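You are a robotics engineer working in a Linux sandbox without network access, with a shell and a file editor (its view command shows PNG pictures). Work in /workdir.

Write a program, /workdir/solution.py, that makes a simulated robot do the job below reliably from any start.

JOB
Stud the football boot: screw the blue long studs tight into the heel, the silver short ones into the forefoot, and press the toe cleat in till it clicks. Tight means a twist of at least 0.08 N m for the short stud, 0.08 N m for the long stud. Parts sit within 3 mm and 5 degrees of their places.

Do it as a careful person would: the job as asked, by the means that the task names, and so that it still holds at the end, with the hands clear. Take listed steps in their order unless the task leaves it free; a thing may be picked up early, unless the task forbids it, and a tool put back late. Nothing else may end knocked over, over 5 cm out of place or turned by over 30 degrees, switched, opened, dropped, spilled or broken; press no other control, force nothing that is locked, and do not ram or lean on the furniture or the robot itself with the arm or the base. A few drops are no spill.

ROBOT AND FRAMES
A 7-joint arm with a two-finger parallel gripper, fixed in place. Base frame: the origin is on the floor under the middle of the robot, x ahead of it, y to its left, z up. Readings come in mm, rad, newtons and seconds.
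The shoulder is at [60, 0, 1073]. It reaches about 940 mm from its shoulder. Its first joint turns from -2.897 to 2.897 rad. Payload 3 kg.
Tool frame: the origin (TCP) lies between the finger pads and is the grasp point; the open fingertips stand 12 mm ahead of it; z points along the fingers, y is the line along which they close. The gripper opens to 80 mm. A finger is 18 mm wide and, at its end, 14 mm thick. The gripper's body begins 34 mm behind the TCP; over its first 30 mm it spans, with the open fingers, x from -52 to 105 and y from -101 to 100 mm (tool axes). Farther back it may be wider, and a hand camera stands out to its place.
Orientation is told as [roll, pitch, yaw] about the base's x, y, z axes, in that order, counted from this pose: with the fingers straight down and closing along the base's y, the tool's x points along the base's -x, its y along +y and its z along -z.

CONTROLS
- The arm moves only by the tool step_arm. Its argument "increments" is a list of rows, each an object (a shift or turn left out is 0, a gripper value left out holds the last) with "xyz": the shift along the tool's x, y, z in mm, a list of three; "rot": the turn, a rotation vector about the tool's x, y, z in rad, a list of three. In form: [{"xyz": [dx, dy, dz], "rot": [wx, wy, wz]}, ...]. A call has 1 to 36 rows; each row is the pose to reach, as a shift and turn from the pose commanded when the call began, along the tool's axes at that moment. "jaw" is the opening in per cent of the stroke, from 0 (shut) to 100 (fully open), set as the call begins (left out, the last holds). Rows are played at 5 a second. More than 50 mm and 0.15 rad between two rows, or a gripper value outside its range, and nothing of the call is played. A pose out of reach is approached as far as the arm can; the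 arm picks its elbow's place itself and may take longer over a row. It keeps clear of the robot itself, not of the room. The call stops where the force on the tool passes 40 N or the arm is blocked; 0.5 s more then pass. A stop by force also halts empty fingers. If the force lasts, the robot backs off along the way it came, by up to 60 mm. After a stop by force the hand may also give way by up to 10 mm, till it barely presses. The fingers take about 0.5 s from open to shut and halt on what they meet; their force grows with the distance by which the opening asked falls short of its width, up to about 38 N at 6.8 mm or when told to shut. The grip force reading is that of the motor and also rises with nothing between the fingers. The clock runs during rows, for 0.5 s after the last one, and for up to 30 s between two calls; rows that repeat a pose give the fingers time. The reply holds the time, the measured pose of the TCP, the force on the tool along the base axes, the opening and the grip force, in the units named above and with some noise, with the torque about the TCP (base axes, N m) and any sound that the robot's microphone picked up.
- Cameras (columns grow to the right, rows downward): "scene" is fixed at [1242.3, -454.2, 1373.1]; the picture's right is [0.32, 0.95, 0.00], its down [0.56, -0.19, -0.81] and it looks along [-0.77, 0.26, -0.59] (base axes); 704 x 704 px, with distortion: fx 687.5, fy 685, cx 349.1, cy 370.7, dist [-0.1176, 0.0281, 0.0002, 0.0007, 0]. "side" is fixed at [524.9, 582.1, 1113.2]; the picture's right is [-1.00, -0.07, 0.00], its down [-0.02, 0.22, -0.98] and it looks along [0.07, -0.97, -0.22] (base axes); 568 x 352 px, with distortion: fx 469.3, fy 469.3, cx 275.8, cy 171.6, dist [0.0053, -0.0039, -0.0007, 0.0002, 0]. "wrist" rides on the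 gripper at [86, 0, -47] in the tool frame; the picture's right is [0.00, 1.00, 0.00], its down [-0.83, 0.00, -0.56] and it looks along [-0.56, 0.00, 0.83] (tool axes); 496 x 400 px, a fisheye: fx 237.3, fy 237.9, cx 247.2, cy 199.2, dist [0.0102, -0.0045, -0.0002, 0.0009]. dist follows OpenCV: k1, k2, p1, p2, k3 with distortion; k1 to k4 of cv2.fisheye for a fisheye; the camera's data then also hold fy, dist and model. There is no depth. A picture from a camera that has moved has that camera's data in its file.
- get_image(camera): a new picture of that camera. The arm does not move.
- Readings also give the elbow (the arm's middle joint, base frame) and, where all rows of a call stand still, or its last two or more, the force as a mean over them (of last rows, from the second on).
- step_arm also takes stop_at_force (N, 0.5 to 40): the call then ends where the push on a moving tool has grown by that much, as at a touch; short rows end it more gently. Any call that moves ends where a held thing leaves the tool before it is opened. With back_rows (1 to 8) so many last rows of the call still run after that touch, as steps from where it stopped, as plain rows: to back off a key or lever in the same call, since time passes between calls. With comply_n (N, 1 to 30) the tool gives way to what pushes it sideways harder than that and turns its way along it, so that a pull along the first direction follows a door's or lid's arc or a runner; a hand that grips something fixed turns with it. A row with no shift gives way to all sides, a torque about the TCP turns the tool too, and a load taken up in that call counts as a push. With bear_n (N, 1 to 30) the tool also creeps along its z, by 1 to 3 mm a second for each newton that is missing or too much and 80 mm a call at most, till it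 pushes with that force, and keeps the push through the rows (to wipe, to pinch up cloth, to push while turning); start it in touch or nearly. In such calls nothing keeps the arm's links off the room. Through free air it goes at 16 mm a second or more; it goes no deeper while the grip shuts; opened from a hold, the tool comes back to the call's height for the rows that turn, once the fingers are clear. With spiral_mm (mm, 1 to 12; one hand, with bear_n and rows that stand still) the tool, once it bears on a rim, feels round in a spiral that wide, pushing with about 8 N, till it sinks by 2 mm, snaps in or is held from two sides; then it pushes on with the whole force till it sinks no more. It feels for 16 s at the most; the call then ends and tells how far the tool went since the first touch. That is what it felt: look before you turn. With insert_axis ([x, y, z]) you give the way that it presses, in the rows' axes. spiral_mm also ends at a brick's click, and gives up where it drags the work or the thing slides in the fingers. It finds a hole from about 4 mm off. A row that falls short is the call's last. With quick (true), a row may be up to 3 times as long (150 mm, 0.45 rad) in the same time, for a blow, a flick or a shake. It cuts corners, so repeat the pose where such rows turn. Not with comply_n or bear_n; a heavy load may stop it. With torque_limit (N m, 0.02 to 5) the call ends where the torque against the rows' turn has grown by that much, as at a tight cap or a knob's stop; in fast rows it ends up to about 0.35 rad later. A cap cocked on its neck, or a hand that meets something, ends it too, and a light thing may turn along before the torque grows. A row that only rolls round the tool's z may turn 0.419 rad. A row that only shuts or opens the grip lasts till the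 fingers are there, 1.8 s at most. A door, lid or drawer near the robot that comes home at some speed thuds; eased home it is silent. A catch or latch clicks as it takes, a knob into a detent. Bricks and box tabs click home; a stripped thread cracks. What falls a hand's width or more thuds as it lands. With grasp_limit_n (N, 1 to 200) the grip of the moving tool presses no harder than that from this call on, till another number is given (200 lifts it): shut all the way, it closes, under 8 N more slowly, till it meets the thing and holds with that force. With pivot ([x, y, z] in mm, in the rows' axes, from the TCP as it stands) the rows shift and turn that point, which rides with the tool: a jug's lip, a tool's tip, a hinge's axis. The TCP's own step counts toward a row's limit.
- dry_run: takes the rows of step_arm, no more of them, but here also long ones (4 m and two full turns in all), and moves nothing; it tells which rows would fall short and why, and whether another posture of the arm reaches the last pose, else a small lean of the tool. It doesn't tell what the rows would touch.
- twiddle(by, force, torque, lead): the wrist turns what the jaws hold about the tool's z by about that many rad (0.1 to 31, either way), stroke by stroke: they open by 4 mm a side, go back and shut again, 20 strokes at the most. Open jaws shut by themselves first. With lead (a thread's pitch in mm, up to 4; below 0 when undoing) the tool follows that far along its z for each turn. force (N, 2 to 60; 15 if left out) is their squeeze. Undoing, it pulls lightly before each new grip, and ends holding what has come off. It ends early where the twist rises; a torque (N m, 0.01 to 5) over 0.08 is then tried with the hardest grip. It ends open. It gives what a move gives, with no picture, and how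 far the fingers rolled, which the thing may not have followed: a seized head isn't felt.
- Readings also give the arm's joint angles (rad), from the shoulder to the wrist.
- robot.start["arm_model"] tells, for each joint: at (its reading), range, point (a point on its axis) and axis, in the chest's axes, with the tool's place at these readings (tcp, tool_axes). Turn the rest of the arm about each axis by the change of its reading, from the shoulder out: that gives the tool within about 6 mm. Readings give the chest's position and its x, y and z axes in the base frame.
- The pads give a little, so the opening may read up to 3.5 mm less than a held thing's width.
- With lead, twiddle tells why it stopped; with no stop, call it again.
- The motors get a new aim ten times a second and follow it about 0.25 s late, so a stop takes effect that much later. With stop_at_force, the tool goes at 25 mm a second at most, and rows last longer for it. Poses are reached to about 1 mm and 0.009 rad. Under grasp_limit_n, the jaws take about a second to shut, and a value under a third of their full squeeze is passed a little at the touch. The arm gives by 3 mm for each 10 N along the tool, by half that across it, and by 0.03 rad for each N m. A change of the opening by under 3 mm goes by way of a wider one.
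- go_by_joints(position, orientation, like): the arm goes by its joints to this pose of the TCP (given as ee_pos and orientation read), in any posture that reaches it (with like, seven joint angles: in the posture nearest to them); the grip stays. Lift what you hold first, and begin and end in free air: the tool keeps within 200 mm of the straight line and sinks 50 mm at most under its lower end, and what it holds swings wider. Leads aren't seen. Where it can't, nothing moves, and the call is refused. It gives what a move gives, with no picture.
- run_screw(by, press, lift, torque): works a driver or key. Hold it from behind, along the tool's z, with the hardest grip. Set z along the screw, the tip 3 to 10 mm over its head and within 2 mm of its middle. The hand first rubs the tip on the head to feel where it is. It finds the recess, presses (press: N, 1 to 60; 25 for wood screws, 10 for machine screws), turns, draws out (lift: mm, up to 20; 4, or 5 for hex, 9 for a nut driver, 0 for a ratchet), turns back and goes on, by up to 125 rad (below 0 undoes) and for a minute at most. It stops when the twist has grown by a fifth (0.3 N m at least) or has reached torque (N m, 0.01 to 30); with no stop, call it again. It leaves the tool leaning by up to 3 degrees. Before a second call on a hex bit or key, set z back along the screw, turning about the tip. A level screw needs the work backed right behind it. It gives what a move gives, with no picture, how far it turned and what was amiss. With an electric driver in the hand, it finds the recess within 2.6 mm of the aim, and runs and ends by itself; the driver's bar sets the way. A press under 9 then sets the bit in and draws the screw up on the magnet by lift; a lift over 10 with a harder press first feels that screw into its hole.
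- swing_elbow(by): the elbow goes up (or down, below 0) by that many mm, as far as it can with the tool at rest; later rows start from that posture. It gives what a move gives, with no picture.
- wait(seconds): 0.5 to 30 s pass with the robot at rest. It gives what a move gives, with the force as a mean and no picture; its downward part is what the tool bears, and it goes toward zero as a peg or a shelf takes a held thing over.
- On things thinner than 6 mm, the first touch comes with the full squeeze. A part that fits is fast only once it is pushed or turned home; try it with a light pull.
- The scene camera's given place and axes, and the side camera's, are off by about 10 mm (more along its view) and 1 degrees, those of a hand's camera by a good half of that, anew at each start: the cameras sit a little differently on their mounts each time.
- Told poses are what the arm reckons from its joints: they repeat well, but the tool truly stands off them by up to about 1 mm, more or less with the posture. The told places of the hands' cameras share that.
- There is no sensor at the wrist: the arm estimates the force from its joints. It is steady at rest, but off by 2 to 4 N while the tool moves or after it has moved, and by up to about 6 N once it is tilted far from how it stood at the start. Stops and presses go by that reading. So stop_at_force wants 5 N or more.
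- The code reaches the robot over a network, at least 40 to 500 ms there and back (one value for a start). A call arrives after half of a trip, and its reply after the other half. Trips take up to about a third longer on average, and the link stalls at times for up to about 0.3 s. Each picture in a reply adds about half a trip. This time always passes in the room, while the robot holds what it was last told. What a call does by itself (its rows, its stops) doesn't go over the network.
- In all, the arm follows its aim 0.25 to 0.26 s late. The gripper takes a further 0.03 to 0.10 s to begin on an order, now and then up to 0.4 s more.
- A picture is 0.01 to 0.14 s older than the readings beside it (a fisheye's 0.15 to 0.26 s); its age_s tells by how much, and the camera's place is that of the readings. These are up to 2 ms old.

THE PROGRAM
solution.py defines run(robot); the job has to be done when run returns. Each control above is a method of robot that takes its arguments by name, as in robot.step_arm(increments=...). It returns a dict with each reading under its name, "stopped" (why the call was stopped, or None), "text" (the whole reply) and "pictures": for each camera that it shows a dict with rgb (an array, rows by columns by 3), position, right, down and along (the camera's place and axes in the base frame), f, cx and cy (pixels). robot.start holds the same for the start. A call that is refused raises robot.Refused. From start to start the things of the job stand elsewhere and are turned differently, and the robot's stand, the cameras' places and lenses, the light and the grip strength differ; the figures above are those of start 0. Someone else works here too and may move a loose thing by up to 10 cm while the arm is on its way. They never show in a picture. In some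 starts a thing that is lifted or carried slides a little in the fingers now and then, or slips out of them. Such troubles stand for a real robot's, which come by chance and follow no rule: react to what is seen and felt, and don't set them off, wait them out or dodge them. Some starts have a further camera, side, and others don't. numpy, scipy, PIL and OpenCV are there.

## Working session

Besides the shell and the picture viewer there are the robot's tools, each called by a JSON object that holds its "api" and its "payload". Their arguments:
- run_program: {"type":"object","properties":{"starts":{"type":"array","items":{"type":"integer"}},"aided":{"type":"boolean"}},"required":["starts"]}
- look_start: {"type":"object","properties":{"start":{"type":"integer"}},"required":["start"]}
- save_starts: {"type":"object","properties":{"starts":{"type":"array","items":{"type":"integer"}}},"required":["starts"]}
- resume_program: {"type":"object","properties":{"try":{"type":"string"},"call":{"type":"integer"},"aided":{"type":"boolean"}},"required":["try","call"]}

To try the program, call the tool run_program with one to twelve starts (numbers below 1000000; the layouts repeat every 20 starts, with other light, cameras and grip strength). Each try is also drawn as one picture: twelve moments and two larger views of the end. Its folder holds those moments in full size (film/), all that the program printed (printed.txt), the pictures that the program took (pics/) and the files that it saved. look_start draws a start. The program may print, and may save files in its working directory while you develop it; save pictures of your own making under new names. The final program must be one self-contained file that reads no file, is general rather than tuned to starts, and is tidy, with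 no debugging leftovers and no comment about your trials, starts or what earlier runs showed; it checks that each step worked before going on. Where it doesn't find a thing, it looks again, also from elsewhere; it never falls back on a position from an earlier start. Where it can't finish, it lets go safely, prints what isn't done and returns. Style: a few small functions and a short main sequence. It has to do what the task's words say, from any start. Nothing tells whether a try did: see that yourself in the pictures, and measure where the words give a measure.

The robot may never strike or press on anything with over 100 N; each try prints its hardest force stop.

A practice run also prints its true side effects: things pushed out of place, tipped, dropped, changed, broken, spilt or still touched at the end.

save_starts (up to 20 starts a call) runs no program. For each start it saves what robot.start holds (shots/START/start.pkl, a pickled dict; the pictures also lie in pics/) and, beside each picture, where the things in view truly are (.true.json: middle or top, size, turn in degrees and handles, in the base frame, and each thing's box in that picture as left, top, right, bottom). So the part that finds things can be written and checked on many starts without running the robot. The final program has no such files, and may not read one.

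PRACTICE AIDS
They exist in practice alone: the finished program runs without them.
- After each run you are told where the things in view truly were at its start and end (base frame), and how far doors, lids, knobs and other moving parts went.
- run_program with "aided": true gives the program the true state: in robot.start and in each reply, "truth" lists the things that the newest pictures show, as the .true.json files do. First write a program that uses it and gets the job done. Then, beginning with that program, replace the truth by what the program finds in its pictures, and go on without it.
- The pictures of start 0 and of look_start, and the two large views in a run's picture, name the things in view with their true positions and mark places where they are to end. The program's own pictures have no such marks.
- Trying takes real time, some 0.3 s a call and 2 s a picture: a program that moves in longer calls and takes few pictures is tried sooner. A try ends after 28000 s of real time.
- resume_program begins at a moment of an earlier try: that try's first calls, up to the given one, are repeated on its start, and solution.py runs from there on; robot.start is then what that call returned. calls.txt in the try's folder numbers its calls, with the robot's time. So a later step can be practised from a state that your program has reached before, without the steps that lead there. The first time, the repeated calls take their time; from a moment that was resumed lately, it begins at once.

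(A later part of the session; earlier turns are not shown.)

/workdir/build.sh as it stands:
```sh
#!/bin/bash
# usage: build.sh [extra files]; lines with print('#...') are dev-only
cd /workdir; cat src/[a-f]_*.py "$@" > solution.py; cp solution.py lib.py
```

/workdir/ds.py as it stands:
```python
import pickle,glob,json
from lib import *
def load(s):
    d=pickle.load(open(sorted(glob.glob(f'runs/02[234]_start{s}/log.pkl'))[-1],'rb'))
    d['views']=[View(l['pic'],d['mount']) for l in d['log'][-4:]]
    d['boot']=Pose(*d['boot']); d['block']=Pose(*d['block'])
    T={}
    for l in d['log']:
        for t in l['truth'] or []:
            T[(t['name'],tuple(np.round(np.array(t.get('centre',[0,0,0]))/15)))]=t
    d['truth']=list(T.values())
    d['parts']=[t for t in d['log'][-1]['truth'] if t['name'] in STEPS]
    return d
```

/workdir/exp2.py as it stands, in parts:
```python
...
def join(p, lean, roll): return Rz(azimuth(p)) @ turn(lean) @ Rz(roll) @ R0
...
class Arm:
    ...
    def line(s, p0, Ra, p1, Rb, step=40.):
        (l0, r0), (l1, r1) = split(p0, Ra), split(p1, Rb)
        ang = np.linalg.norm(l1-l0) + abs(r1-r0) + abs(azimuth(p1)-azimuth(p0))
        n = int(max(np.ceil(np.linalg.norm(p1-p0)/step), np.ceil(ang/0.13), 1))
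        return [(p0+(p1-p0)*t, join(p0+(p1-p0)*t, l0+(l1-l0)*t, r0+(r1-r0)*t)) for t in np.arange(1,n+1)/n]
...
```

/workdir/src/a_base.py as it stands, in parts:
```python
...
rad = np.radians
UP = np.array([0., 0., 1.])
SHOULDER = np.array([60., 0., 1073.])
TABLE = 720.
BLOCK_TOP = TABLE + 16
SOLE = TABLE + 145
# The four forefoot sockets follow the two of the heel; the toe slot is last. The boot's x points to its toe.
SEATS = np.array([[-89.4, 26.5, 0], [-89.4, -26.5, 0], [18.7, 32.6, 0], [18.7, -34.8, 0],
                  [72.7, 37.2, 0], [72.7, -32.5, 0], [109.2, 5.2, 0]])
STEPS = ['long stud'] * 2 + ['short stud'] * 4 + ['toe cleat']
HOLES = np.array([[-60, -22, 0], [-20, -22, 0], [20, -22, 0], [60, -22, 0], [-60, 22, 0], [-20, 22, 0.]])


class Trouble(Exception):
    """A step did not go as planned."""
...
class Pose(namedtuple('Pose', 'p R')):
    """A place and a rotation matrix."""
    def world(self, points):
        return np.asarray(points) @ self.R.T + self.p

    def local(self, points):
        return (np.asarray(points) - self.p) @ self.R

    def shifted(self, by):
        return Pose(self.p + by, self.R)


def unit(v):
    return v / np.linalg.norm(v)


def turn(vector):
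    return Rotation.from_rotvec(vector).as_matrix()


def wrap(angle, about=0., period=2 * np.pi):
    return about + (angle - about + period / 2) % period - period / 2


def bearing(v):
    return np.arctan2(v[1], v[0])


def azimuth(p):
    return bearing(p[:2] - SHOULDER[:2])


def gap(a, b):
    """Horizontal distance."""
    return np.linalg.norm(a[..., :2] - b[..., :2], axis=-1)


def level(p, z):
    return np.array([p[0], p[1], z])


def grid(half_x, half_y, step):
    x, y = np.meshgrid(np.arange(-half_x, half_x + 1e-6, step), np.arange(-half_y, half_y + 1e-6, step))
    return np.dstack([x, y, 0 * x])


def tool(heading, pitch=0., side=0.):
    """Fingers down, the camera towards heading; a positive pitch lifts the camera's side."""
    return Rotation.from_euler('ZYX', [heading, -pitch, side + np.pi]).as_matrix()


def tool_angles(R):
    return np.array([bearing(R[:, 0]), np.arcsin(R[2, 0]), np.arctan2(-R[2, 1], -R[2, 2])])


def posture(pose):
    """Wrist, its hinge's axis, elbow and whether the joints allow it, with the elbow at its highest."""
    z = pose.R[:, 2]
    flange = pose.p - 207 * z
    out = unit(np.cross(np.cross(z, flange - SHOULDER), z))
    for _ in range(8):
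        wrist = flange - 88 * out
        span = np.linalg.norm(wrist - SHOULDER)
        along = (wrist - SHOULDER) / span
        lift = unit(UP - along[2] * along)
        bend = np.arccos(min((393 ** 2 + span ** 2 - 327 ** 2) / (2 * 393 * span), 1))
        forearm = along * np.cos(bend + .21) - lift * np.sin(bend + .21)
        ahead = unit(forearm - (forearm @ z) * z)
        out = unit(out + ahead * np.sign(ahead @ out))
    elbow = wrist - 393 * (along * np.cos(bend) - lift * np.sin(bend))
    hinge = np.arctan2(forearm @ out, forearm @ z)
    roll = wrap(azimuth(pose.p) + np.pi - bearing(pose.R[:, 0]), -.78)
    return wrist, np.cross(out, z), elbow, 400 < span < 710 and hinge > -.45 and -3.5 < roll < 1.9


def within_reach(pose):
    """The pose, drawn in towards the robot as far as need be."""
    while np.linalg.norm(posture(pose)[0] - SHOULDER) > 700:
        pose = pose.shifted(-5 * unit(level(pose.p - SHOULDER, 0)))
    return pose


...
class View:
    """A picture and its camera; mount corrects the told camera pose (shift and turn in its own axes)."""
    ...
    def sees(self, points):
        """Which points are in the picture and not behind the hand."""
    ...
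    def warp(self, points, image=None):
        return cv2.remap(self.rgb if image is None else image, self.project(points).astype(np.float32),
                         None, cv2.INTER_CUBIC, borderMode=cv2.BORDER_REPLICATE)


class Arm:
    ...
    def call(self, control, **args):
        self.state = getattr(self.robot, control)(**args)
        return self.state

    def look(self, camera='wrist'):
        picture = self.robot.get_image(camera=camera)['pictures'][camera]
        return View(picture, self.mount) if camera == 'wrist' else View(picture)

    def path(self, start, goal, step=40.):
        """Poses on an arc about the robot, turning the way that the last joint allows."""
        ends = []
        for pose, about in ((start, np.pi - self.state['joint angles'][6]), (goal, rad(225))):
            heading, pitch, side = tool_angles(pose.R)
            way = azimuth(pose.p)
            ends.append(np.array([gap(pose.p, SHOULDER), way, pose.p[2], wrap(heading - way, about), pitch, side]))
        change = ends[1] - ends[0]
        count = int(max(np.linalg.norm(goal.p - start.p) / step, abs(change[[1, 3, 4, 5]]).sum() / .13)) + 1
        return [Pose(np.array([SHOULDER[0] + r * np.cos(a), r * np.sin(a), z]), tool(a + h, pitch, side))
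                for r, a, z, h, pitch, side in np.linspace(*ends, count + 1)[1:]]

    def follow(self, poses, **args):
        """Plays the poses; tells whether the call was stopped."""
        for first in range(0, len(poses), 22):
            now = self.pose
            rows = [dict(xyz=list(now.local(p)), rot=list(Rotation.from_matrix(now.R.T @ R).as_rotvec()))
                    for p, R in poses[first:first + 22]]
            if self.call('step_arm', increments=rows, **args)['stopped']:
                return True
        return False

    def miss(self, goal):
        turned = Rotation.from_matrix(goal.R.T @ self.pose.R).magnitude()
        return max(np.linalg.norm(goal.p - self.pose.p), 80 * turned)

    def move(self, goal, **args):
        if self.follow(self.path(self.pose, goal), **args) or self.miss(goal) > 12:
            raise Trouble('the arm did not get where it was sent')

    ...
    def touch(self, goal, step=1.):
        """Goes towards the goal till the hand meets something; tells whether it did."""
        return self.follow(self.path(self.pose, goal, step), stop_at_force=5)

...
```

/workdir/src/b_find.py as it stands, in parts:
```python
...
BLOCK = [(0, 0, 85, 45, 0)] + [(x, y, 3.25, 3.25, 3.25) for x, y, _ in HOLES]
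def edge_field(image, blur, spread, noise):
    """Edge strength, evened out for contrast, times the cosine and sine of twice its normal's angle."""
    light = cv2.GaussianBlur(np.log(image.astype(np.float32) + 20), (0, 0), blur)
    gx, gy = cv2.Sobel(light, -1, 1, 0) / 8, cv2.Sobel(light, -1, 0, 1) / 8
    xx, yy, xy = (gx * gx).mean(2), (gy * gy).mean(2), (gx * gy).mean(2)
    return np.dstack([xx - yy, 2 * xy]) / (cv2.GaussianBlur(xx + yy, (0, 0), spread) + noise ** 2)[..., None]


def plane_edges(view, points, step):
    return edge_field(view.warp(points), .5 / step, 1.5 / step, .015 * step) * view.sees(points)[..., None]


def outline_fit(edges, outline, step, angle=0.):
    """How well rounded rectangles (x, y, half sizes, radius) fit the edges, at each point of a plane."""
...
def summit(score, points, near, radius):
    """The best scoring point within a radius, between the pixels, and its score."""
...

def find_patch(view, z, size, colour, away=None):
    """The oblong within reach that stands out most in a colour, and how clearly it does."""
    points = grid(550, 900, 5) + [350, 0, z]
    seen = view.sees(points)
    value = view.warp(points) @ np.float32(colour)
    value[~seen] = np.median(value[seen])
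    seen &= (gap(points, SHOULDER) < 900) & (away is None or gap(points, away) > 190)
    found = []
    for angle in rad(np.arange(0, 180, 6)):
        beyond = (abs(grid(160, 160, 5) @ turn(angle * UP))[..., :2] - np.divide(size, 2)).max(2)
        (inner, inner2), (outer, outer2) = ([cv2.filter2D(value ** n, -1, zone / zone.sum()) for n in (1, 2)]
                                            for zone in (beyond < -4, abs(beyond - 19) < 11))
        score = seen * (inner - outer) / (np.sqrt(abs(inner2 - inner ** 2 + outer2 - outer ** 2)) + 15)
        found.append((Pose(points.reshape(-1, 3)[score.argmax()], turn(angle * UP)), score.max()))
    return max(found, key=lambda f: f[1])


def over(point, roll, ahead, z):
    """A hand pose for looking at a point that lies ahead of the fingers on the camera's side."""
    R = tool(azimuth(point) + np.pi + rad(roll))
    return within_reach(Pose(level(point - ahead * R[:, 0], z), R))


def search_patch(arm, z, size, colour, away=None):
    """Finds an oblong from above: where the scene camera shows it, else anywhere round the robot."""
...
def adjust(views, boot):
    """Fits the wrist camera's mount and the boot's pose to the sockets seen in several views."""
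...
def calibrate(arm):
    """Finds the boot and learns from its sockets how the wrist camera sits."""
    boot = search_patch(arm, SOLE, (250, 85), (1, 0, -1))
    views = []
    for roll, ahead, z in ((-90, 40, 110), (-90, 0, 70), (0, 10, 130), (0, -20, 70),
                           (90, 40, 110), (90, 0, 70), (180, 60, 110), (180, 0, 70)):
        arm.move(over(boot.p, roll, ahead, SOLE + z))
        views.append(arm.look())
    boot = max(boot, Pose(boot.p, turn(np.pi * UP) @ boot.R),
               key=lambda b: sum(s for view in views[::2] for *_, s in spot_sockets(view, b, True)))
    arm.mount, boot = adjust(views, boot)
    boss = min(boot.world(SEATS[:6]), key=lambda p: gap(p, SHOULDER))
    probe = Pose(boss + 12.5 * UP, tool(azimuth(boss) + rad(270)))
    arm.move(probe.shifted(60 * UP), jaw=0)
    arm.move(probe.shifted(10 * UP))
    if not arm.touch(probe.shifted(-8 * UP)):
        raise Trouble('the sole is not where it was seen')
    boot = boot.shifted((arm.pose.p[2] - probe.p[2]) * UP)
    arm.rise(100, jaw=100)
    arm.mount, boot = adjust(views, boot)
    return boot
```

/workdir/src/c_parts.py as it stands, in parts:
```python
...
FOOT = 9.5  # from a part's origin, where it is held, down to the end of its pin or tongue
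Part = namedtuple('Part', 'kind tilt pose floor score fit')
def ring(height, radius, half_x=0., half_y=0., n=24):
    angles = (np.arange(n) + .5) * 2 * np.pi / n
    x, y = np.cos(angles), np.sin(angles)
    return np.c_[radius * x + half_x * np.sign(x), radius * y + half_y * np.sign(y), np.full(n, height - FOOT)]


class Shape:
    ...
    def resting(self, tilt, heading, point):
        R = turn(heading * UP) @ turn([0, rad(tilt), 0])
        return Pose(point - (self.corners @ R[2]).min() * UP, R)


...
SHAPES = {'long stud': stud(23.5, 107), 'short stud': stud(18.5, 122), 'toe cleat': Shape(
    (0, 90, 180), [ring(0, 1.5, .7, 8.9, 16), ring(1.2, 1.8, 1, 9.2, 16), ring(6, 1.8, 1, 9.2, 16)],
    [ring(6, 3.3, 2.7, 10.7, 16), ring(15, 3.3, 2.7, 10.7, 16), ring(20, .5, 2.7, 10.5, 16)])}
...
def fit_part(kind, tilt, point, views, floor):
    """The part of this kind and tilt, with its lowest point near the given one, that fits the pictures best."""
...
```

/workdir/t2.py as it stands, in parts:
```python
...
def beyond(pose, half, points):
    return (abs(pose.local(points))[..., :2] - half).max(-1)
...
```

View /workdir/v/a.png

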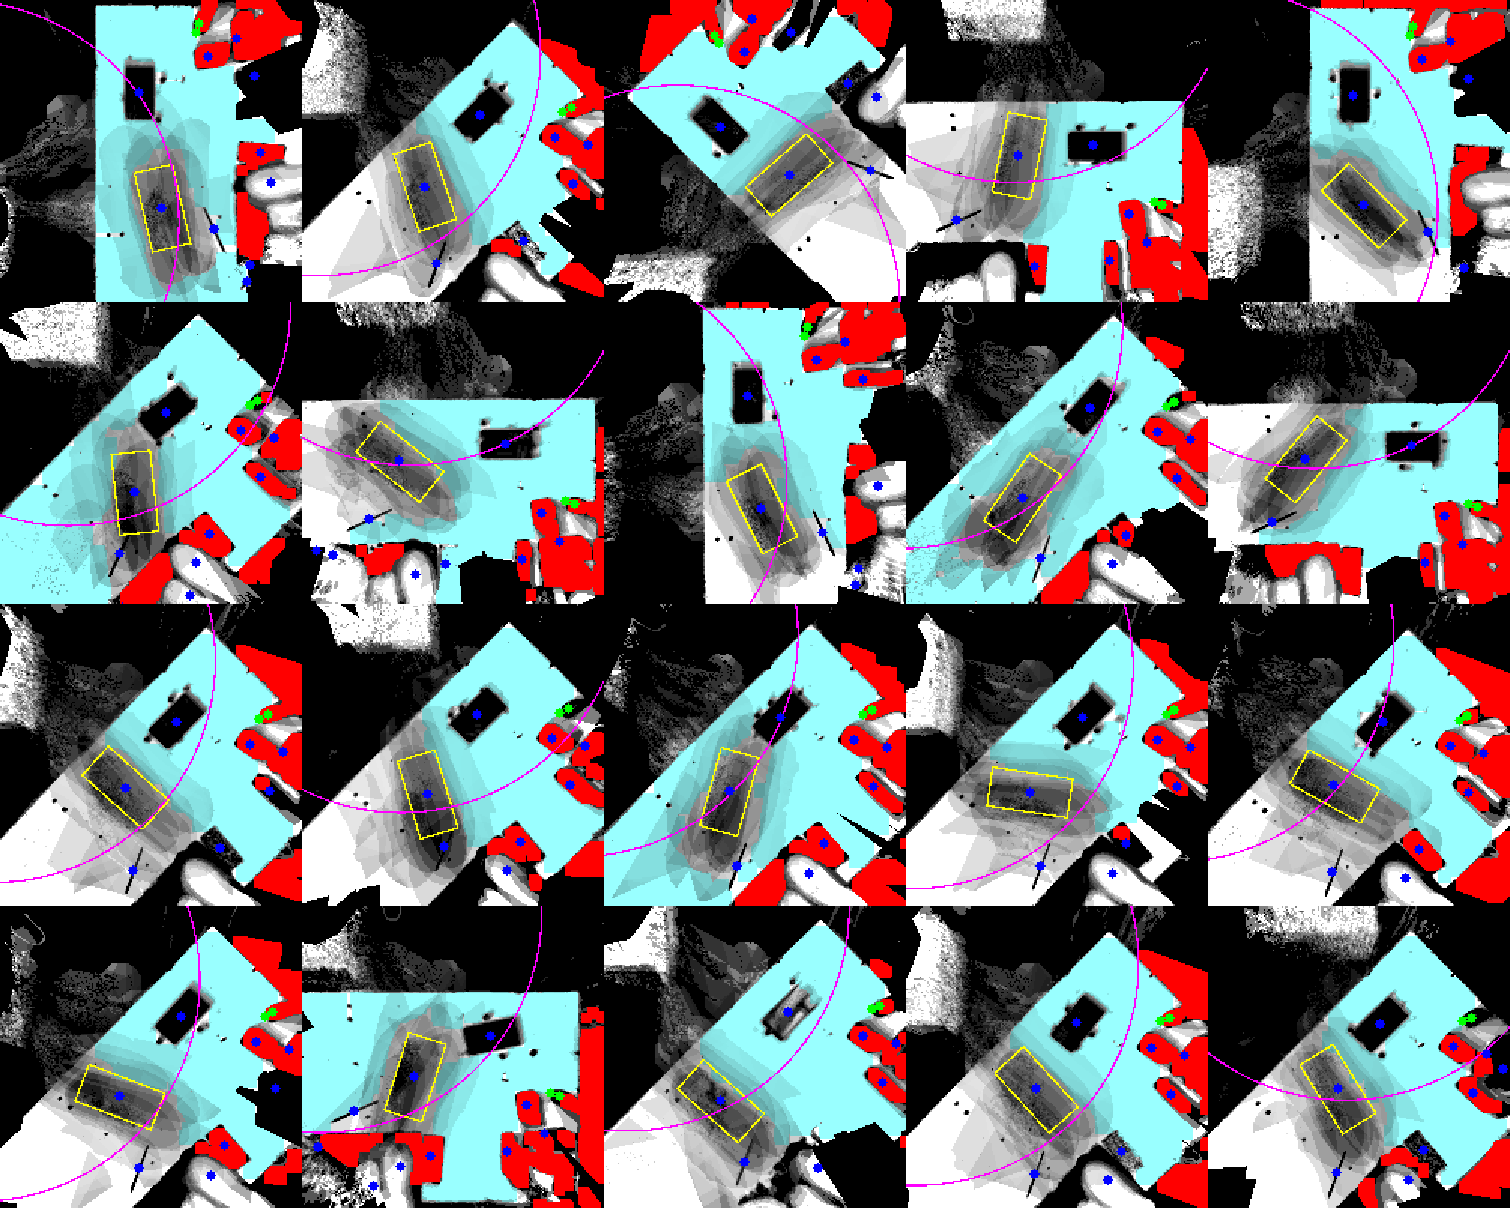

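```bash
cd /workdir && python3 - <<'E'
s=open('src/a_base.py').read()
s=s.replace("""def grid(half_x""","""def beyond(pose, halves, points):
    \"\"\"How far points are outside an oblong.\"\"\"
    return (abs(pose.local(points))[..., :2] - halves).max(-1)


def grid(half_x""")
s=s.replace("return wrist, np.cross(out, z), elbow, 400 < span < 710 and","return wrist, np.cross(out, z), elbow, 400 < span < REACH and")
s=s.replace("""    while np.linalg.norm(posture(pose)[0] - SHOULDER) > 700:
        pose = pose.shifted(-5 * unit""","""    while np.linalg.norm(posture(pose)[0] - SHOULDER) > REACH:
        pose = pose.shifted(-3 * unit""")
s=s.replace("TABLE = 720.\n","REACH = 708.  # from the shoulder to the wrist\nTABLE = 720.\n")
s=s.replace("SOLE = TABLE + 145\n","SOLE = TABLE + 145\nBLOCK_HALVES, BOOT_HALVES = np.array([85, 45]), np.array([135, 65])\n")
old=s[s.index("    def path(self"):s.index("    def follow(self")]
new='''    def path(self, *goals, step=30.):
        """Poses on arcs about the robot through the goals, turning the way that the last joint allows."""
        stops, poses, roll = [], [], np.pi - self.state['joint angles'][6]
        for pose in (self.pose, *goals):
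            heading, pitch, side = tool_angles(pose.R)
            way = azimuth(pose.p)
            near = not stops or abs(wrap(heading - way - roll)) < .3
            roll = wrap(heading - way, roll if near else rad(225))
            stops.append(np.array([gap(pose.p, SHOULDER), way, pose.p[2], roll, pitch, side]))
        for start, end in zip(stops, stops[1:]):
            change = end - start
            length = np.linalg.norm(change[:3] * [1, max(start[0], end[0]), 1])
            count = int(max(length / step, abs(change[[1, 3, 4, 5]]).sum() / .13)) + 1
            poses += [Pose(np.array([SHOULDER[0] + r * np.cos(a), r * np.sin(a), z]), tool(a + roll, pitch, side))
                      for r, a, z, roll, pitch, side in np.linspace(start, end, count + 1)[1:]]
        return poses

'''
s=s.replace(old,new)
s=s.replace("self.path(self.pose, goal), **args)","self.path(goal), **args)").replace("self.path(self.pose, goal, step), stop","self.path(goal, step=step), stop")
open('src/a_base.py','w').write(s)
s=open('src/b_find.py').read()
s=s.replace("""        beyond = (abs(grid(160, 160, 5) @ turn(angle * UP))[..., :2] - np.divide(size, 2)).max(2)
""","""        outside = beyond(Pose(0, turn(angle * UP)), halves, grid(160, 160, 5))
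""").replace("(beyond < -4, abs(beyond - 19) < 11)","(outside < -4, abs(outside - 19) < 11)").replace("z, size, colour","z, halves, colour").replace("(250, 85), (1, 0, -1)","(125, 42), (1, 0, -1)")
s=s.replace("""    arm.mount, boot = adjust(views, boot)
    return boot
""","""    arm.mount, boot = adjust(views, boot)
    return boot, views


def fit_block(views, block, angles):
    \"\"\"The block's pose near a guess, trying turns in degrees, and how well its outline fits there.\"\"\"
    plane = grid(125, 85, 1)
    edges = np.mean([plane_edges(view, block.world(plane), 1) for view in views], 0)
    point, score, angle = max(((*summit(outline_fit(edges, BLOCK, 1, angle), plane, np.zeros(2), 25), angle)
                               for angle in rad(angles)), key=lambda found: found[1])
    return Pose(block.world(point), turn(angle * UP) @ block.R), score
""")
open('src/b_find.py','w').write(s)
s=open('src/c_parts.py').read()
s+='''

def ring_fit(view, points, block):
    """How much like the middle of a part each point of a level grid looks, leaving out the block's edges."""
    rays = points - view.camera.p
    base, top = (beyond(block, BLOCK_HALVES, points + rays * (z - points[..., 2:]) / rays[..., 2:])
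                 for z in (TABLE, BLOCK_TOP))
    edges = edge_field(view.warp(points), .8, 2.5, .012)
    edges[(abs(top) < 2) | (abs(np.minimum(base, top)) < 2)] = 0
    return np.ma.array(outline_fit(edges, [(0, 0, r, r, r) for r in (6, 7.5, 9, 10.5)], 1), mask=~view.sees(points))


def spot_parts(views, block, centre, radius):
    """What may be parts, best first; till seen from close by, each counts as an upright stud of its colour."""
    points = grid(radius + 15, radius + 15, 1) + level(centre, TABLE + FOOT)
    fits = np.ma.array([[ring_fit(view, points + z * UP, block) for view in views] for z in (0, 14)])
    fits = (fits.count(1) > 1) * fits.mean(1).filled(0)
    raised = beyond(block, BLOCK_HALVES, points) < 0
    score, points[raised, 2] = np.where(raised, fits[1], fits[0]), TABLE + FOOT + 14
    peaks = (score == cv2.dilate(score, np.ones((13, 13)))) & (score > .17) & (gap(points, centre) < radius)
    parts = []
    for point, value in zip(points[peaks], score[peaks]):
        _, green, blue = np.median([view.warp(point + grid(4, 4, 2)).mean((0, 1))
                                    for view in views if view.sees(point)] or [np.zeros(3)], 0) + 20
        kind = 'long stud' if blue > 1.16 * green else 'short stud'
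        parts.append(Part(kind, 0, Pose(point, np.eye(3)), point[2] - FOOT, value, None))
    return sorted(parts, key=lambda part: -part.score)


def identify(spot, views, block):
    """The part that best explains close views of a spot: on the table, on the block or in one of its holes."""
    point = spot.pose.p
    views, outside = [view for view in views if view.sees(point)], beyond(block, BLOCK_HALVES, point)
    floors = [floor for floor, there in ((TABLE, outside > -4), (BLOCK_TOP, outside < 4)) if there]
    guesses = [(kind, tilt, floor, floor) for floor in floors
               for kind in SHAPES if (kind == 'long stud') == (spot.kind == 'long stud')
               for tilt in SHAPES[kind].rests]
    if gap(block.world(HOLES), point).min() < 7:
        guesses.append((spot.kind, 0, BLOCK_TOP - 5.5, BLOCK_TOP))
    if gap(block.world(BLOCK_SLOT), point) < 12:
        guesses.append(('toe cleat', 0, BLOCK_TOP + 1, BLOCK_TOP + 7))
    return max((fit_part(kind, tilt, level(point, foot), views, floor) for kind, tilt, foot, floor in guesses),
               key=lambda part: part.score)
'''
open('src/c_parts.py','w').write(s)
s=open('src/a_base.py').read()
s=s.replace("[-20, 22, 0.]])\n","[-20, 22, 0.]])\nBLOCK_SLOT = np.array([45, 22, 0.])\n")
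open('src/a_base.py','w').write(s)
E
cat > src/d_bench.py <<'E'


# ---------------------------------------------------------------- keeping clear of what is on the table

def box(x, y, z, step):
    return np.array(list(product(*(np.linspace(a, b, int((b - a) / step) + 2) for a, b in (x, y, z)))))


FINGER = np.vstack([box((-9, 9), (0, 14), (-10, 12), 4), box((-9, 9), (0, 26), (-34, -10), 8)])
HAND = np.vstack([box((-26, 26), (-102, 102), (-100, -36), 14), box((-52, -20), (-20, 20), (-85, -45), 14),
                  box((20, 100), (-22, 22), (-90, -50), 14), box((-65, 65), (-65, 65), (-260, -100), 28)])
BALL = np.array([unit(corner) for corner in box((-1, 1), (-1, 1), (-1, -.01), .6)])
CHART_CORNER, CHART_SIZE = np.array([-1100, -1200]), 2400


def body(pose, opening):
    """Points all over the fingers, the hand, the wrist and the forearm."""
    finger = FINGER + [0, opening / 2, 0]
    wrist, hinge, elbow, _ = posture(pose)
    return np.vstack([pose.world(np.vstack([finger, finger * [1, -1, 1], HAND])),
                      *(wrist + side * hinge + 60 * BALL for side in (-70, 70)),
                      *(point + 85 * BALL for point in np.linspace(wrist, elbow, 6))])


def cells(points):
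    return np.int32(points[..., :2] - CHART_CORNER + .5).clip(0, CHART_SIZE - 1)


def map_table(views, block, boot):
    """Points of bare table with how far it stays bare round them, and the outlines of the clutter on it."""
    points = grid(500, 500, 5) + level((block.p + boot.p) / 2, TABLE)
    hues = np.ma.array([np.diff(np.log(view.warp(points, cv2.blur(view.rgb, (3, 3))) + 20.)) for view in views],
                       mask=[np.dstack([~view.sees(points)] * 2) for view in views])
    from_block = beyond(block, BLOCK_HALVES, points)
    votes = abs(hues - np.ma.median(hues[:, abs(from_block - 60) < 30].reshape(-1, 2), 0)).max(3) < .09
    share = votes.mean(0).filled(0) * (votes.count(0) > 1)
    bare = np.uint8((cv2.medianBlur(np.uint8(share > .5), 5) > 0) | (from_block < 30))
    _, labels = cv2.connectedComponents(cv2.erode(bare, np.ones((7, 7))))
    table = np.argwhere(labels == labels.flat[from_block.argmin()])[:, ::-1]
    behind = table + 100 * unit(block.p[:2] - SHOULDER[:2])
    inside = cv2.fillConvexPoly(np.zeros_like(bare), cv2.convexHull(np.int32([*table, *behind])), 1)
    clutter = inside & (share < .3) & (votes.count(0) > 1) & ~bare & (beyond(boot, BOOT_HALVES, points) > 40)
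    outlines, _ = cv2.findContours(cv2.morphologyEx(clutter, cv2.MORPH_OPEN, np.ones((6, 6))),
                                   cv2.RETR_EXTERNAL, cv2.CHAIN_APPROX_SIMPLE)
    room = 5 * cv2.distanceTransform(bare & inside, cv2.DIST_L2, 5)
    return points[::3, ::3][room[::3, ::3] > 45], [points[line[:, 0, 1], line[:, 0, 0]] for line in outlines]


class Bench:
    """What is known of the things on the table, and the moves that depend on it."""

    def __init__(self, arm):
        self.arm, self.parts, self.clutter = arm, [], []
        self.boot, views = calibrate(arm)
        self.find_block(views)

    def find_block(self, views):
        guess = search_patch(self.arm, BLOCK_TOP, BLOCK_HALVES, (1, .3, -.6), self.boot.p)
        above = []
        for roll in (-90, 0, 90, 180):
            self.arm.move(over(guess.p, roll, -15, TABLE + 245))
            above.append(self.arm.look())
        self.block, _ = fit_block(above, guess, np.add.outer([0, 180], np.arange(-8, 9)).ravel())
        self.bare, self.clutter = map_table(views + above, self.block, self.boot)
        self.note_parts(above, self.block.p, 260)

    def note_parts(self, views, centre, radius):
        self.parts = [part for part in self.parts if gap(part.pose.p, centre) > radius]
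        spots = spot_parts(views, self.block, centre, radius)
        self.chart()
        self.parts += [spot for spot in spots if self.height(spot.pose.p) < TABLE + 50 and self.on_table(spot.pose.p)]
        self.chart()

    def on_table(self, point):
        return gap(self.bare, point).min() < 60

    def chart(self, without=()):
        """Draws how high things stand over the table, a cell to the millimetre."""
        corners = np.array([[-1, -1, 0], [1, -1, 0], [1, 1, 0], [-1, 1, 0]])
        things = [(self.block.world(corners * [*BLOCK_HALVES, 0]), BLOCK_TOP + 1, 1),
                  (self.block.world(corners * [6, 15, 0] + BLOCK_SLOT), BLOCK_TOP + 7, 1),
                  (self.boot.world(corners * [*BOOT_HALVES, 0]), SOLE + 20, 12)]
        things += [(outline, TABLE + 230, 50) for outline in self.clutter]
        for part in self.parts:
            if not any(part is other for other in without) and (part.fit or part.score > .22):
                points = part.pose.world(SHAPES[part.kind].corners)
                things.append((points[ConvexHull(points[:, :2]).vertices], points[:, 2].max() + 2, 1 if part.fit else 8))
        self.heights = np.zeros((CHART_SIZE, CHART_SIZE), np.uint8)
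        for outline, top, rim in sorted(things, key=lambda thing: thing[1]):
            cv2.fillPoly(self.heights, [cells(outline)], round(top - TABLE))
            cv2.polylines(self.heights, [cells(outline)], True, round(top - TABLE), rim)

    def height(self, points):
        return TABLE + self.heights[cells(points)[..., 1], cells(points)[..., 0]]

    def clash(self, pose, opening, margin):
        """How far the arm would have to rise from a pose to be clear of everything by a margin sideways."""
        points = body(pose, opening)
        return max((self.height(points + shift) - points[:, 2]).max() for shift in margin * ring(FOOT, 1, n=6))

    def allows(self, pose, opening, margin):
        return posture(pose)[3] and self.clash(pose, opening, margin) < 0

    def travel(self, goal, **args):
        """Takes the hand to a pose, or as near over it as is clear: upright on the way, and over what is between."""
        arm = self.arm
        upright = [within_reach(Pose(p, tool(bearing(R[:, 0])))) for p, R in (arm.pose, goal)]
        poses = arm.path(*upright, goal)
        opening = max(arm.width, .8 * args.get('jaw', 0))
        heights = np.array([p[2] + max(self.clash(Pose(p, R), opening, 10) + 18, 0) for p, R in poses])
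        apart = abs(np.subtract.outer(*[np.arange(len(poses))] * 2))
        heights = (heights - 25 * (apart - 1).clip(0)).max(1)
        poses = [within_reach(Pose(level(p, z), R)) for (p, R), z in zip(poses, heights)]
        if arm.follow(arm.path(Pose(level(arm.pose.p, heights[0]), arm.pose.R)) + poses, **args) \
                or arm.miss(poses[-1]) > 12:
            raise Trouble('the arm did not get where it was sent')
        if arm.state['elbow'][2] < posture(arm.pose)[2][2] - 20:
            arm.call('swing_elbow', by=200)

    def look_round(self, point, ahead, z):
        """Pictures of a point from three sides."""
        rolls, views = (-80, 40, 160), []
        for roll in rolls if self.arm.state['joint angles'][6] > -.7 else rolls[::-1]:
            self.travel(over(point, roll, ahead, z), jaw=100)
            views.append(self.arm.look())
        return views

    def inspect(self, point):
        """Looks closely at a place and works out which parts lie there, and how."""
        views = self.look_round(point, 25, TABLE + 70)
        if beyond(self.block, BLOCK_HALVES, point) < 50:
            block, score = fit_block(views, self.block, np.arange(-3, 3.1, .75))
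            print('#block', round(score, 2), (block.p - self.block.p).round(1))
            self.block = block
        found = []
        spots = spot_parts(views, self.block, point, 55)
        print('#spots', [(s.kind[0], round(s.score, 2), s.pose.p.round().tolist()) for s in spots])
        for spot in spots[:6]:
            if all(gap(spot.pose.p, part.pose.p) > 13 for part in found):
                part = identify(spot, views, self.block)
                print('#seen', part.kind, part.tilt, part.pose.p.round(1), round(part.score), round(part.fit, 2))
                found += [part] if part.fit > .58 else []
        self.parts = found + [part for part in self.parts if gap(part.pose.p, point) > 48
                              and all(gap(part.pose.p, other.pose.p) > 14 for other in found)]
        self.chart()
        return found
E
cat > src/e_plan.py <<'E'


# ---------------------------------------------------------------- choosing a grip

PITCHES = np.arange(-32, 53, 2)  # degrees that the hand can lean on the table
MOVES_LEFT = {0: 1, 40: 2, 90: 2.4, 107: 3, 122: 3, 180: 3.6}  # by a part's tilt
# A grip that is not for fitting the part says at which pitch to put it down again.
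Grip = namedtuple('Grip', 'pose width opening release')


def put_down(part, R):
    """What is left to do, the best pitch and the resting tilt for a part that is taken with the hand so turned."""
    axis = R.T @ part.pose.R[:, 2]
    tilts = np.degrees(np.arccos((np.sin(rad(PITCHES)) * axis[0] - np.cos(rad(PITCHES)) * axis[2]).clip(-1, 1)))
    return min((MOVES_LEFT[rest] + abs(tilt - rest) / 25 + (pitch / 160) ** 2, pitch, rest)
               for rest in SHAPES[part.kind].rests for pitch, tilt in zip(PITCHES, tilts) if abs(tilt - rest) < 8)


def least_depth(height, pitch, ahead):
    """How far along the fingers a point at this height has to lie for their tips to be off the ground."""
    return 12 - (height - 9 * abs(np.sin(rad(pitch))) - ahead * np.sin(rad(pitch))) / np.cos(rad(pitch))


def ways_to_grip(part):
    """Yields grips with what they cost: mostly the moves that are then left till the part is fitted."""
    shape, cleat = SHAPES[part.kind], part.kind == 'toe cleat'
    for swing, pitch in product(range(0, 360, 10), (0, -10, 10, -20, 20, -26, 30, -32, 40, 46, 52)):
        R = tool(bearing(part.pose.R[:, 1]) + rad(swing - 90), rad(pitch))
        round_about = not cleat and part.tilt % 180 == 0
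        if part.tilt == pitch == 0 and (round_about or swing % 180 == 90):
            cost, release, rest = 0, None, 0
        elif part.tilt and (round_about or swing % 180 == 0):
            cost, release, rest = put_down(part, R)
        else:
            cost, release, rest = MOVES_LEFT[part.tilt], pitch, part.tilt
        cost += (pitch / 160) ** 2 + (abs(np.cos(rad(3 * swing))) / 20 if round_about else abs(np.sin(rad(2 * swing))) / 2)
        across = shape.corners @ part.pose.R.T @ R[:, 1]
        for ahead in (0, -1.5, 1.5, -3, 3, -7, 7) if cleat or release is not None else (0,):
            depth = 10 if release is None else max(
                least_depth(part.pose.p[2] - part.floor - .7, pitch, ahead),
                least_depth(shape.resting(rest, 0, 0).p[2] + .5, release, ahead), 5)
            pose = Pose(part.pose.p - R @ [ahead, -(across.max() + across.min()) / 2, depth], R)
            if depth < 11:
                for spare in (10, 5):
                    yield (cost + (depth / 20) ** 2 + (ahead / 10) ** 2 + .5 / spare,
                           Grip(pose, np.ptp(across), np.ptp(across) + spare, release))


def choose_grip(bench, part):
    """The cheapest grip that is clear; failing that, one that may nudge the neighbours."""
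    ways = sorted(((cost + extra, margin, grip) for cost, grip in ways_to_grip(part)
                   for margin, extra in ((3.5, 0), (2, .15), (1, .6))), key=lambda way: way[0])
    for ignored in ([part], bench.parts):
        bench.chart(ignored)
        for cost, margin, grip in ways:
            if bench.allows(grip.pose, grip.opening, margin):
                print('#grip', round(cost, 2), 'margin', margin, 'angles', np.degrees(tool_angles(grip.pose.R)).round(),
                      'in hand', grip.pose.local(part.pose.p).round(1), 'open', grip.opening.round(1), 'release', grip.release)
                bench.chart([part])
                return grip
    raise Trouble(f'there is no way to take hold of a {part.kind}')


def choose_station(bench, near):
    """A bare spot near a place, and a heading, at which the hand is free to lean either way."""
    for margin in (20, 8):
        for spot in sorted(bench.bare, key=lambda point: gap(point, near)):
            if gap(spot, SHOULDER) < 770 and bench.height(spot + grid(36, 36, 6)).max() == TABLE:
                for heading in azimuth(spot) + rad([-70, -90, 80, -50, 100, -30, -110, 60, 120, 180, 150, 210]):
                    if all(bench.allows(Pose(spot + 16 * UP, tool(heading, rad(pitch))), 40, margin)
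                           for pitch in (PITCHES[-1], PITCHES[0], 0)):
                        return spot, heading
    raise Trouble('there is no room to put a part down')
E
./build.sh; cat > t6.py <<'E'
from ds import *
import time,sys
B=pickle.load(open('blocks.pkl','rb'))
def bench_of(s):
    d=load(s); b=Bench.__new__(Bench); b.parts=[]; b.boot=d['boot']; b.block=Pose(*B[s])
    V=[View(l['pic'],d['mount']) for l in d['log'] if l['cam']=='wrist']
    b.bare,b.clutter=map_table(V,b.block,b.boot); b.note_parts(V[-4:],b.block.p,260)
    return d,b
if __name__=='__main__':
  ims=[]
  for s in range(60,80):
    d,b=bench_of(s); C=np.array([t['centre'] for t in d['parts']])
    print(s,' '.join(f"{p.kind[0]}{p.score:.2f}"+('' if gap(C,p.pose.p).min()<10 else 'X') for p in b.parts),'missing',[t['name'] for t,c in zip(d['parts'],C) if min(gap(c,p.pose.p) for p in b.parts)>10])
    t0=time.time()
    try: st,h=choose_station(b,b.block.p)
    except Trouble: st=None; print('NO STATION')
    c=cells((b.block.p+b.boot.p)/2); im=np.dstack([np.where(b.heights>0,b.heights//2+100,0).astype(np.uint8)]*3)
    for p in b.bare: cv2.circle(im,tuple(cells(p)),3,(0,120,0),-1)
    cv2.circle(im,tuple(cells(SHOULDER)),770,(255,0,255),3)
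    for t in d['truth']:
        if t['name']=='shoe cleaner spray':
            cv2.polylines(im,[cells(np.array([[-1,-1,0],[1,-1,0],[1,1,0],[-1,1,0]])*[50,26,0]@turn(rad(t['yaw'])*UP).T+t['centre'])],True,(0,0,255),4)
    if st is not None:
        cv2.circle(im,tuple(cells(st)),12,(0,255,255),-1); cv2.line(im,tuple(cells(st)),tuple(cells(st+100*tool(h)[:,0])),(0,255,255),4)
        print('   station r',gap(st,SHOULDER).round(),'h',np.degrees(wrap(h-azimuth(st))).round(),round(time.time()-t0,1))
    ims.append(cv2.resize(cv2.getRectSubPix(im,(1000,1000),tuple(map(float,c))),(300,300),interpolation=cv2.INTER_AREA))
  cv2.imwrite('v/a.png',np.vstack([np.hstack(ims[i:i+5]) for i in range(0,20,5)]))
E
time python3 t6.py
```

```text
60 s0.99 s0.63 l0.57 s0.52 l0.51 s0.47 s0.29 s0.27 s0.26X s0.22X s0.21X s0.20X s0.19X s0.19X s0.18X missing []
   station r 542.0 h -110.0 2.6
61 s1.13 s0.68 s0.67 s0.57 l0.52 s0.45 l0.39 s0.30X s0.23X s0.21X s0.21X s0.17X s0.17X s0.17X missing []
   station r 541.0 h -50.0 6.7
62 l0.79 s0.63 s0.63 s0.61 s0.52 l0.46 s0.30X s0.28 s0.22 s0.21X s0.19X s0.19X s0.18X s0.18X missing []
NO STATION
63 l0.63 s0.55 l0.52 s0.51 s0.50 s0.48 s0.36 s0.32X s0.24 s0.22X s0.21X s0.19X s0.19X s0.18X s0.18X s0.18X s0.18X s0.17X missing []
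   station r 625.0 h -50.0 2.0
64 s0.61 s0.59 s0.54 s0.53 l0.49 l0.49 s0.33 s0.26X s0.24 s0.22X s0.21X s0.18X s0.18X missing []
   station r 527.0 h -50.0 5.4
65 s0.66 s0.59 s0.59 l0.48 l0.40 s0.30 s0.28 s0.26 s0.23X s0.22X s0.22X s0.22X s0.18X s0.17X s0.17X missing []
   station r 496.0 h -70.0 2.0
66 s0.74 s0.55 s0.54 l0.52 s0.49 l0.40 s0.26 s0.25 s0.24X s0.21X s0.20X s0.19X s0.19X s0.19X s0.19X s0.18X missing []
   station r 588.0 h 120.0 0.5
67 s0.93 l0.83 s0.62 s0.58 s0.57 s0.48 s0.47 l0.43 s0.29X s0.21X s0.21X s0.18X missing []
   station r 660.0 h -50.0 1.9
68 l0.66 s0.63 s0.58 s0.56 l0.31 l0.31 s0.31 s0.29 s0.28 s0.23X s0.19X s0.18X s0.17X missing []
   station r 700.0 h -90.0 1.0
69 s0.76 s0.58 l0.56 s0.56 l0.46 s0.45 s0.39 s0.28 s0.27X s0.22X s0.21X s0.19X s0.19X s0.18X s0.17X s0.17X s0.17X missing []
   station r 633.0 h -70.0 2.1
70 s0.63 s0.51 s0.50 s0.47 s0.46 s0.44 l0.42 l0.41 s0.25X s0.20X s0.20X s0.19X missing []
   station r 686.0 h 80.0 2.5
71 s0.81 s0.63 s0.60 s0.55 l0.53 l0.49 s0.24 s0.23X s0.23 s0.22X s0.20X s0.19X s0.19X s0.18X s0.18X s0.17X missing []
   station r 479.0 h -70.0 1.6
72 s0.95 s0.78 s0.66 l0.48 l0.45 s0.30 s0.25 s0.24X s0.24X s0.23 s0.20X s0.20X s0.18X s0.17X missing []
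   station r 619.0 h -110.0 1.0
73 s0.77 s0.62 s0.59 l0.56 s0.54 s0.54 l0.42 s0.32 s0.24X s0.21X s0.20X s0.20X s0.18X s0.18X s0.17X missing []
   station r 664.0 h -50.0 3.4
74 s0.85 l0.81 s0.61 l0.56 s0.54 s0.47 s0.30X s0.30 s0.29 s0.19X s0.18X s0.17X missing []
NO STATION
75 s0.76 s0.67 s0.57 l0.54 s0.52 s0.51 s0.46 l0.39 s0.25X s0.23X s0.21X s0.20X s0.19X s0.19X missing []
   station r 603.0 h 150.0 2.4
76 s0.71 s0.65 s0.60 l0.58 s0.57 s0.52 l0.48 s0.43 s0.30X s0.22X s0.18X missing []
   station r 474.0 h -110.0 3.3
77 s0.99 s0.95 l0.51 s0.51 l0.43 s0.42 s0.38 s0.35 s0.29X s0.24X s0.19X s0.18X s0.18X s0.17X missing []
   station r 677.0 h -50.0 1.8
78 s0.60 s0.58 s0.46 l0.44 l0.43 s0.30 s0.30 s0.27X s0.19X s0.19X s0.18X s0.18X missing []
   station r 613.0 h -90.0 4.0
79 s0.67 s0.63 l0.59 s0.58 s0.57 s0.55 s0.53 l0.43 s0.29X s0.21X s0.19X s0.19X s0.19X s0.19X s0.18X s0.18X s0.18X s0.18X missing []
   station r 470.0 h -90.0 3.4
real	1m25.510s
user	1m24.735s
sys	0m1.555s
```

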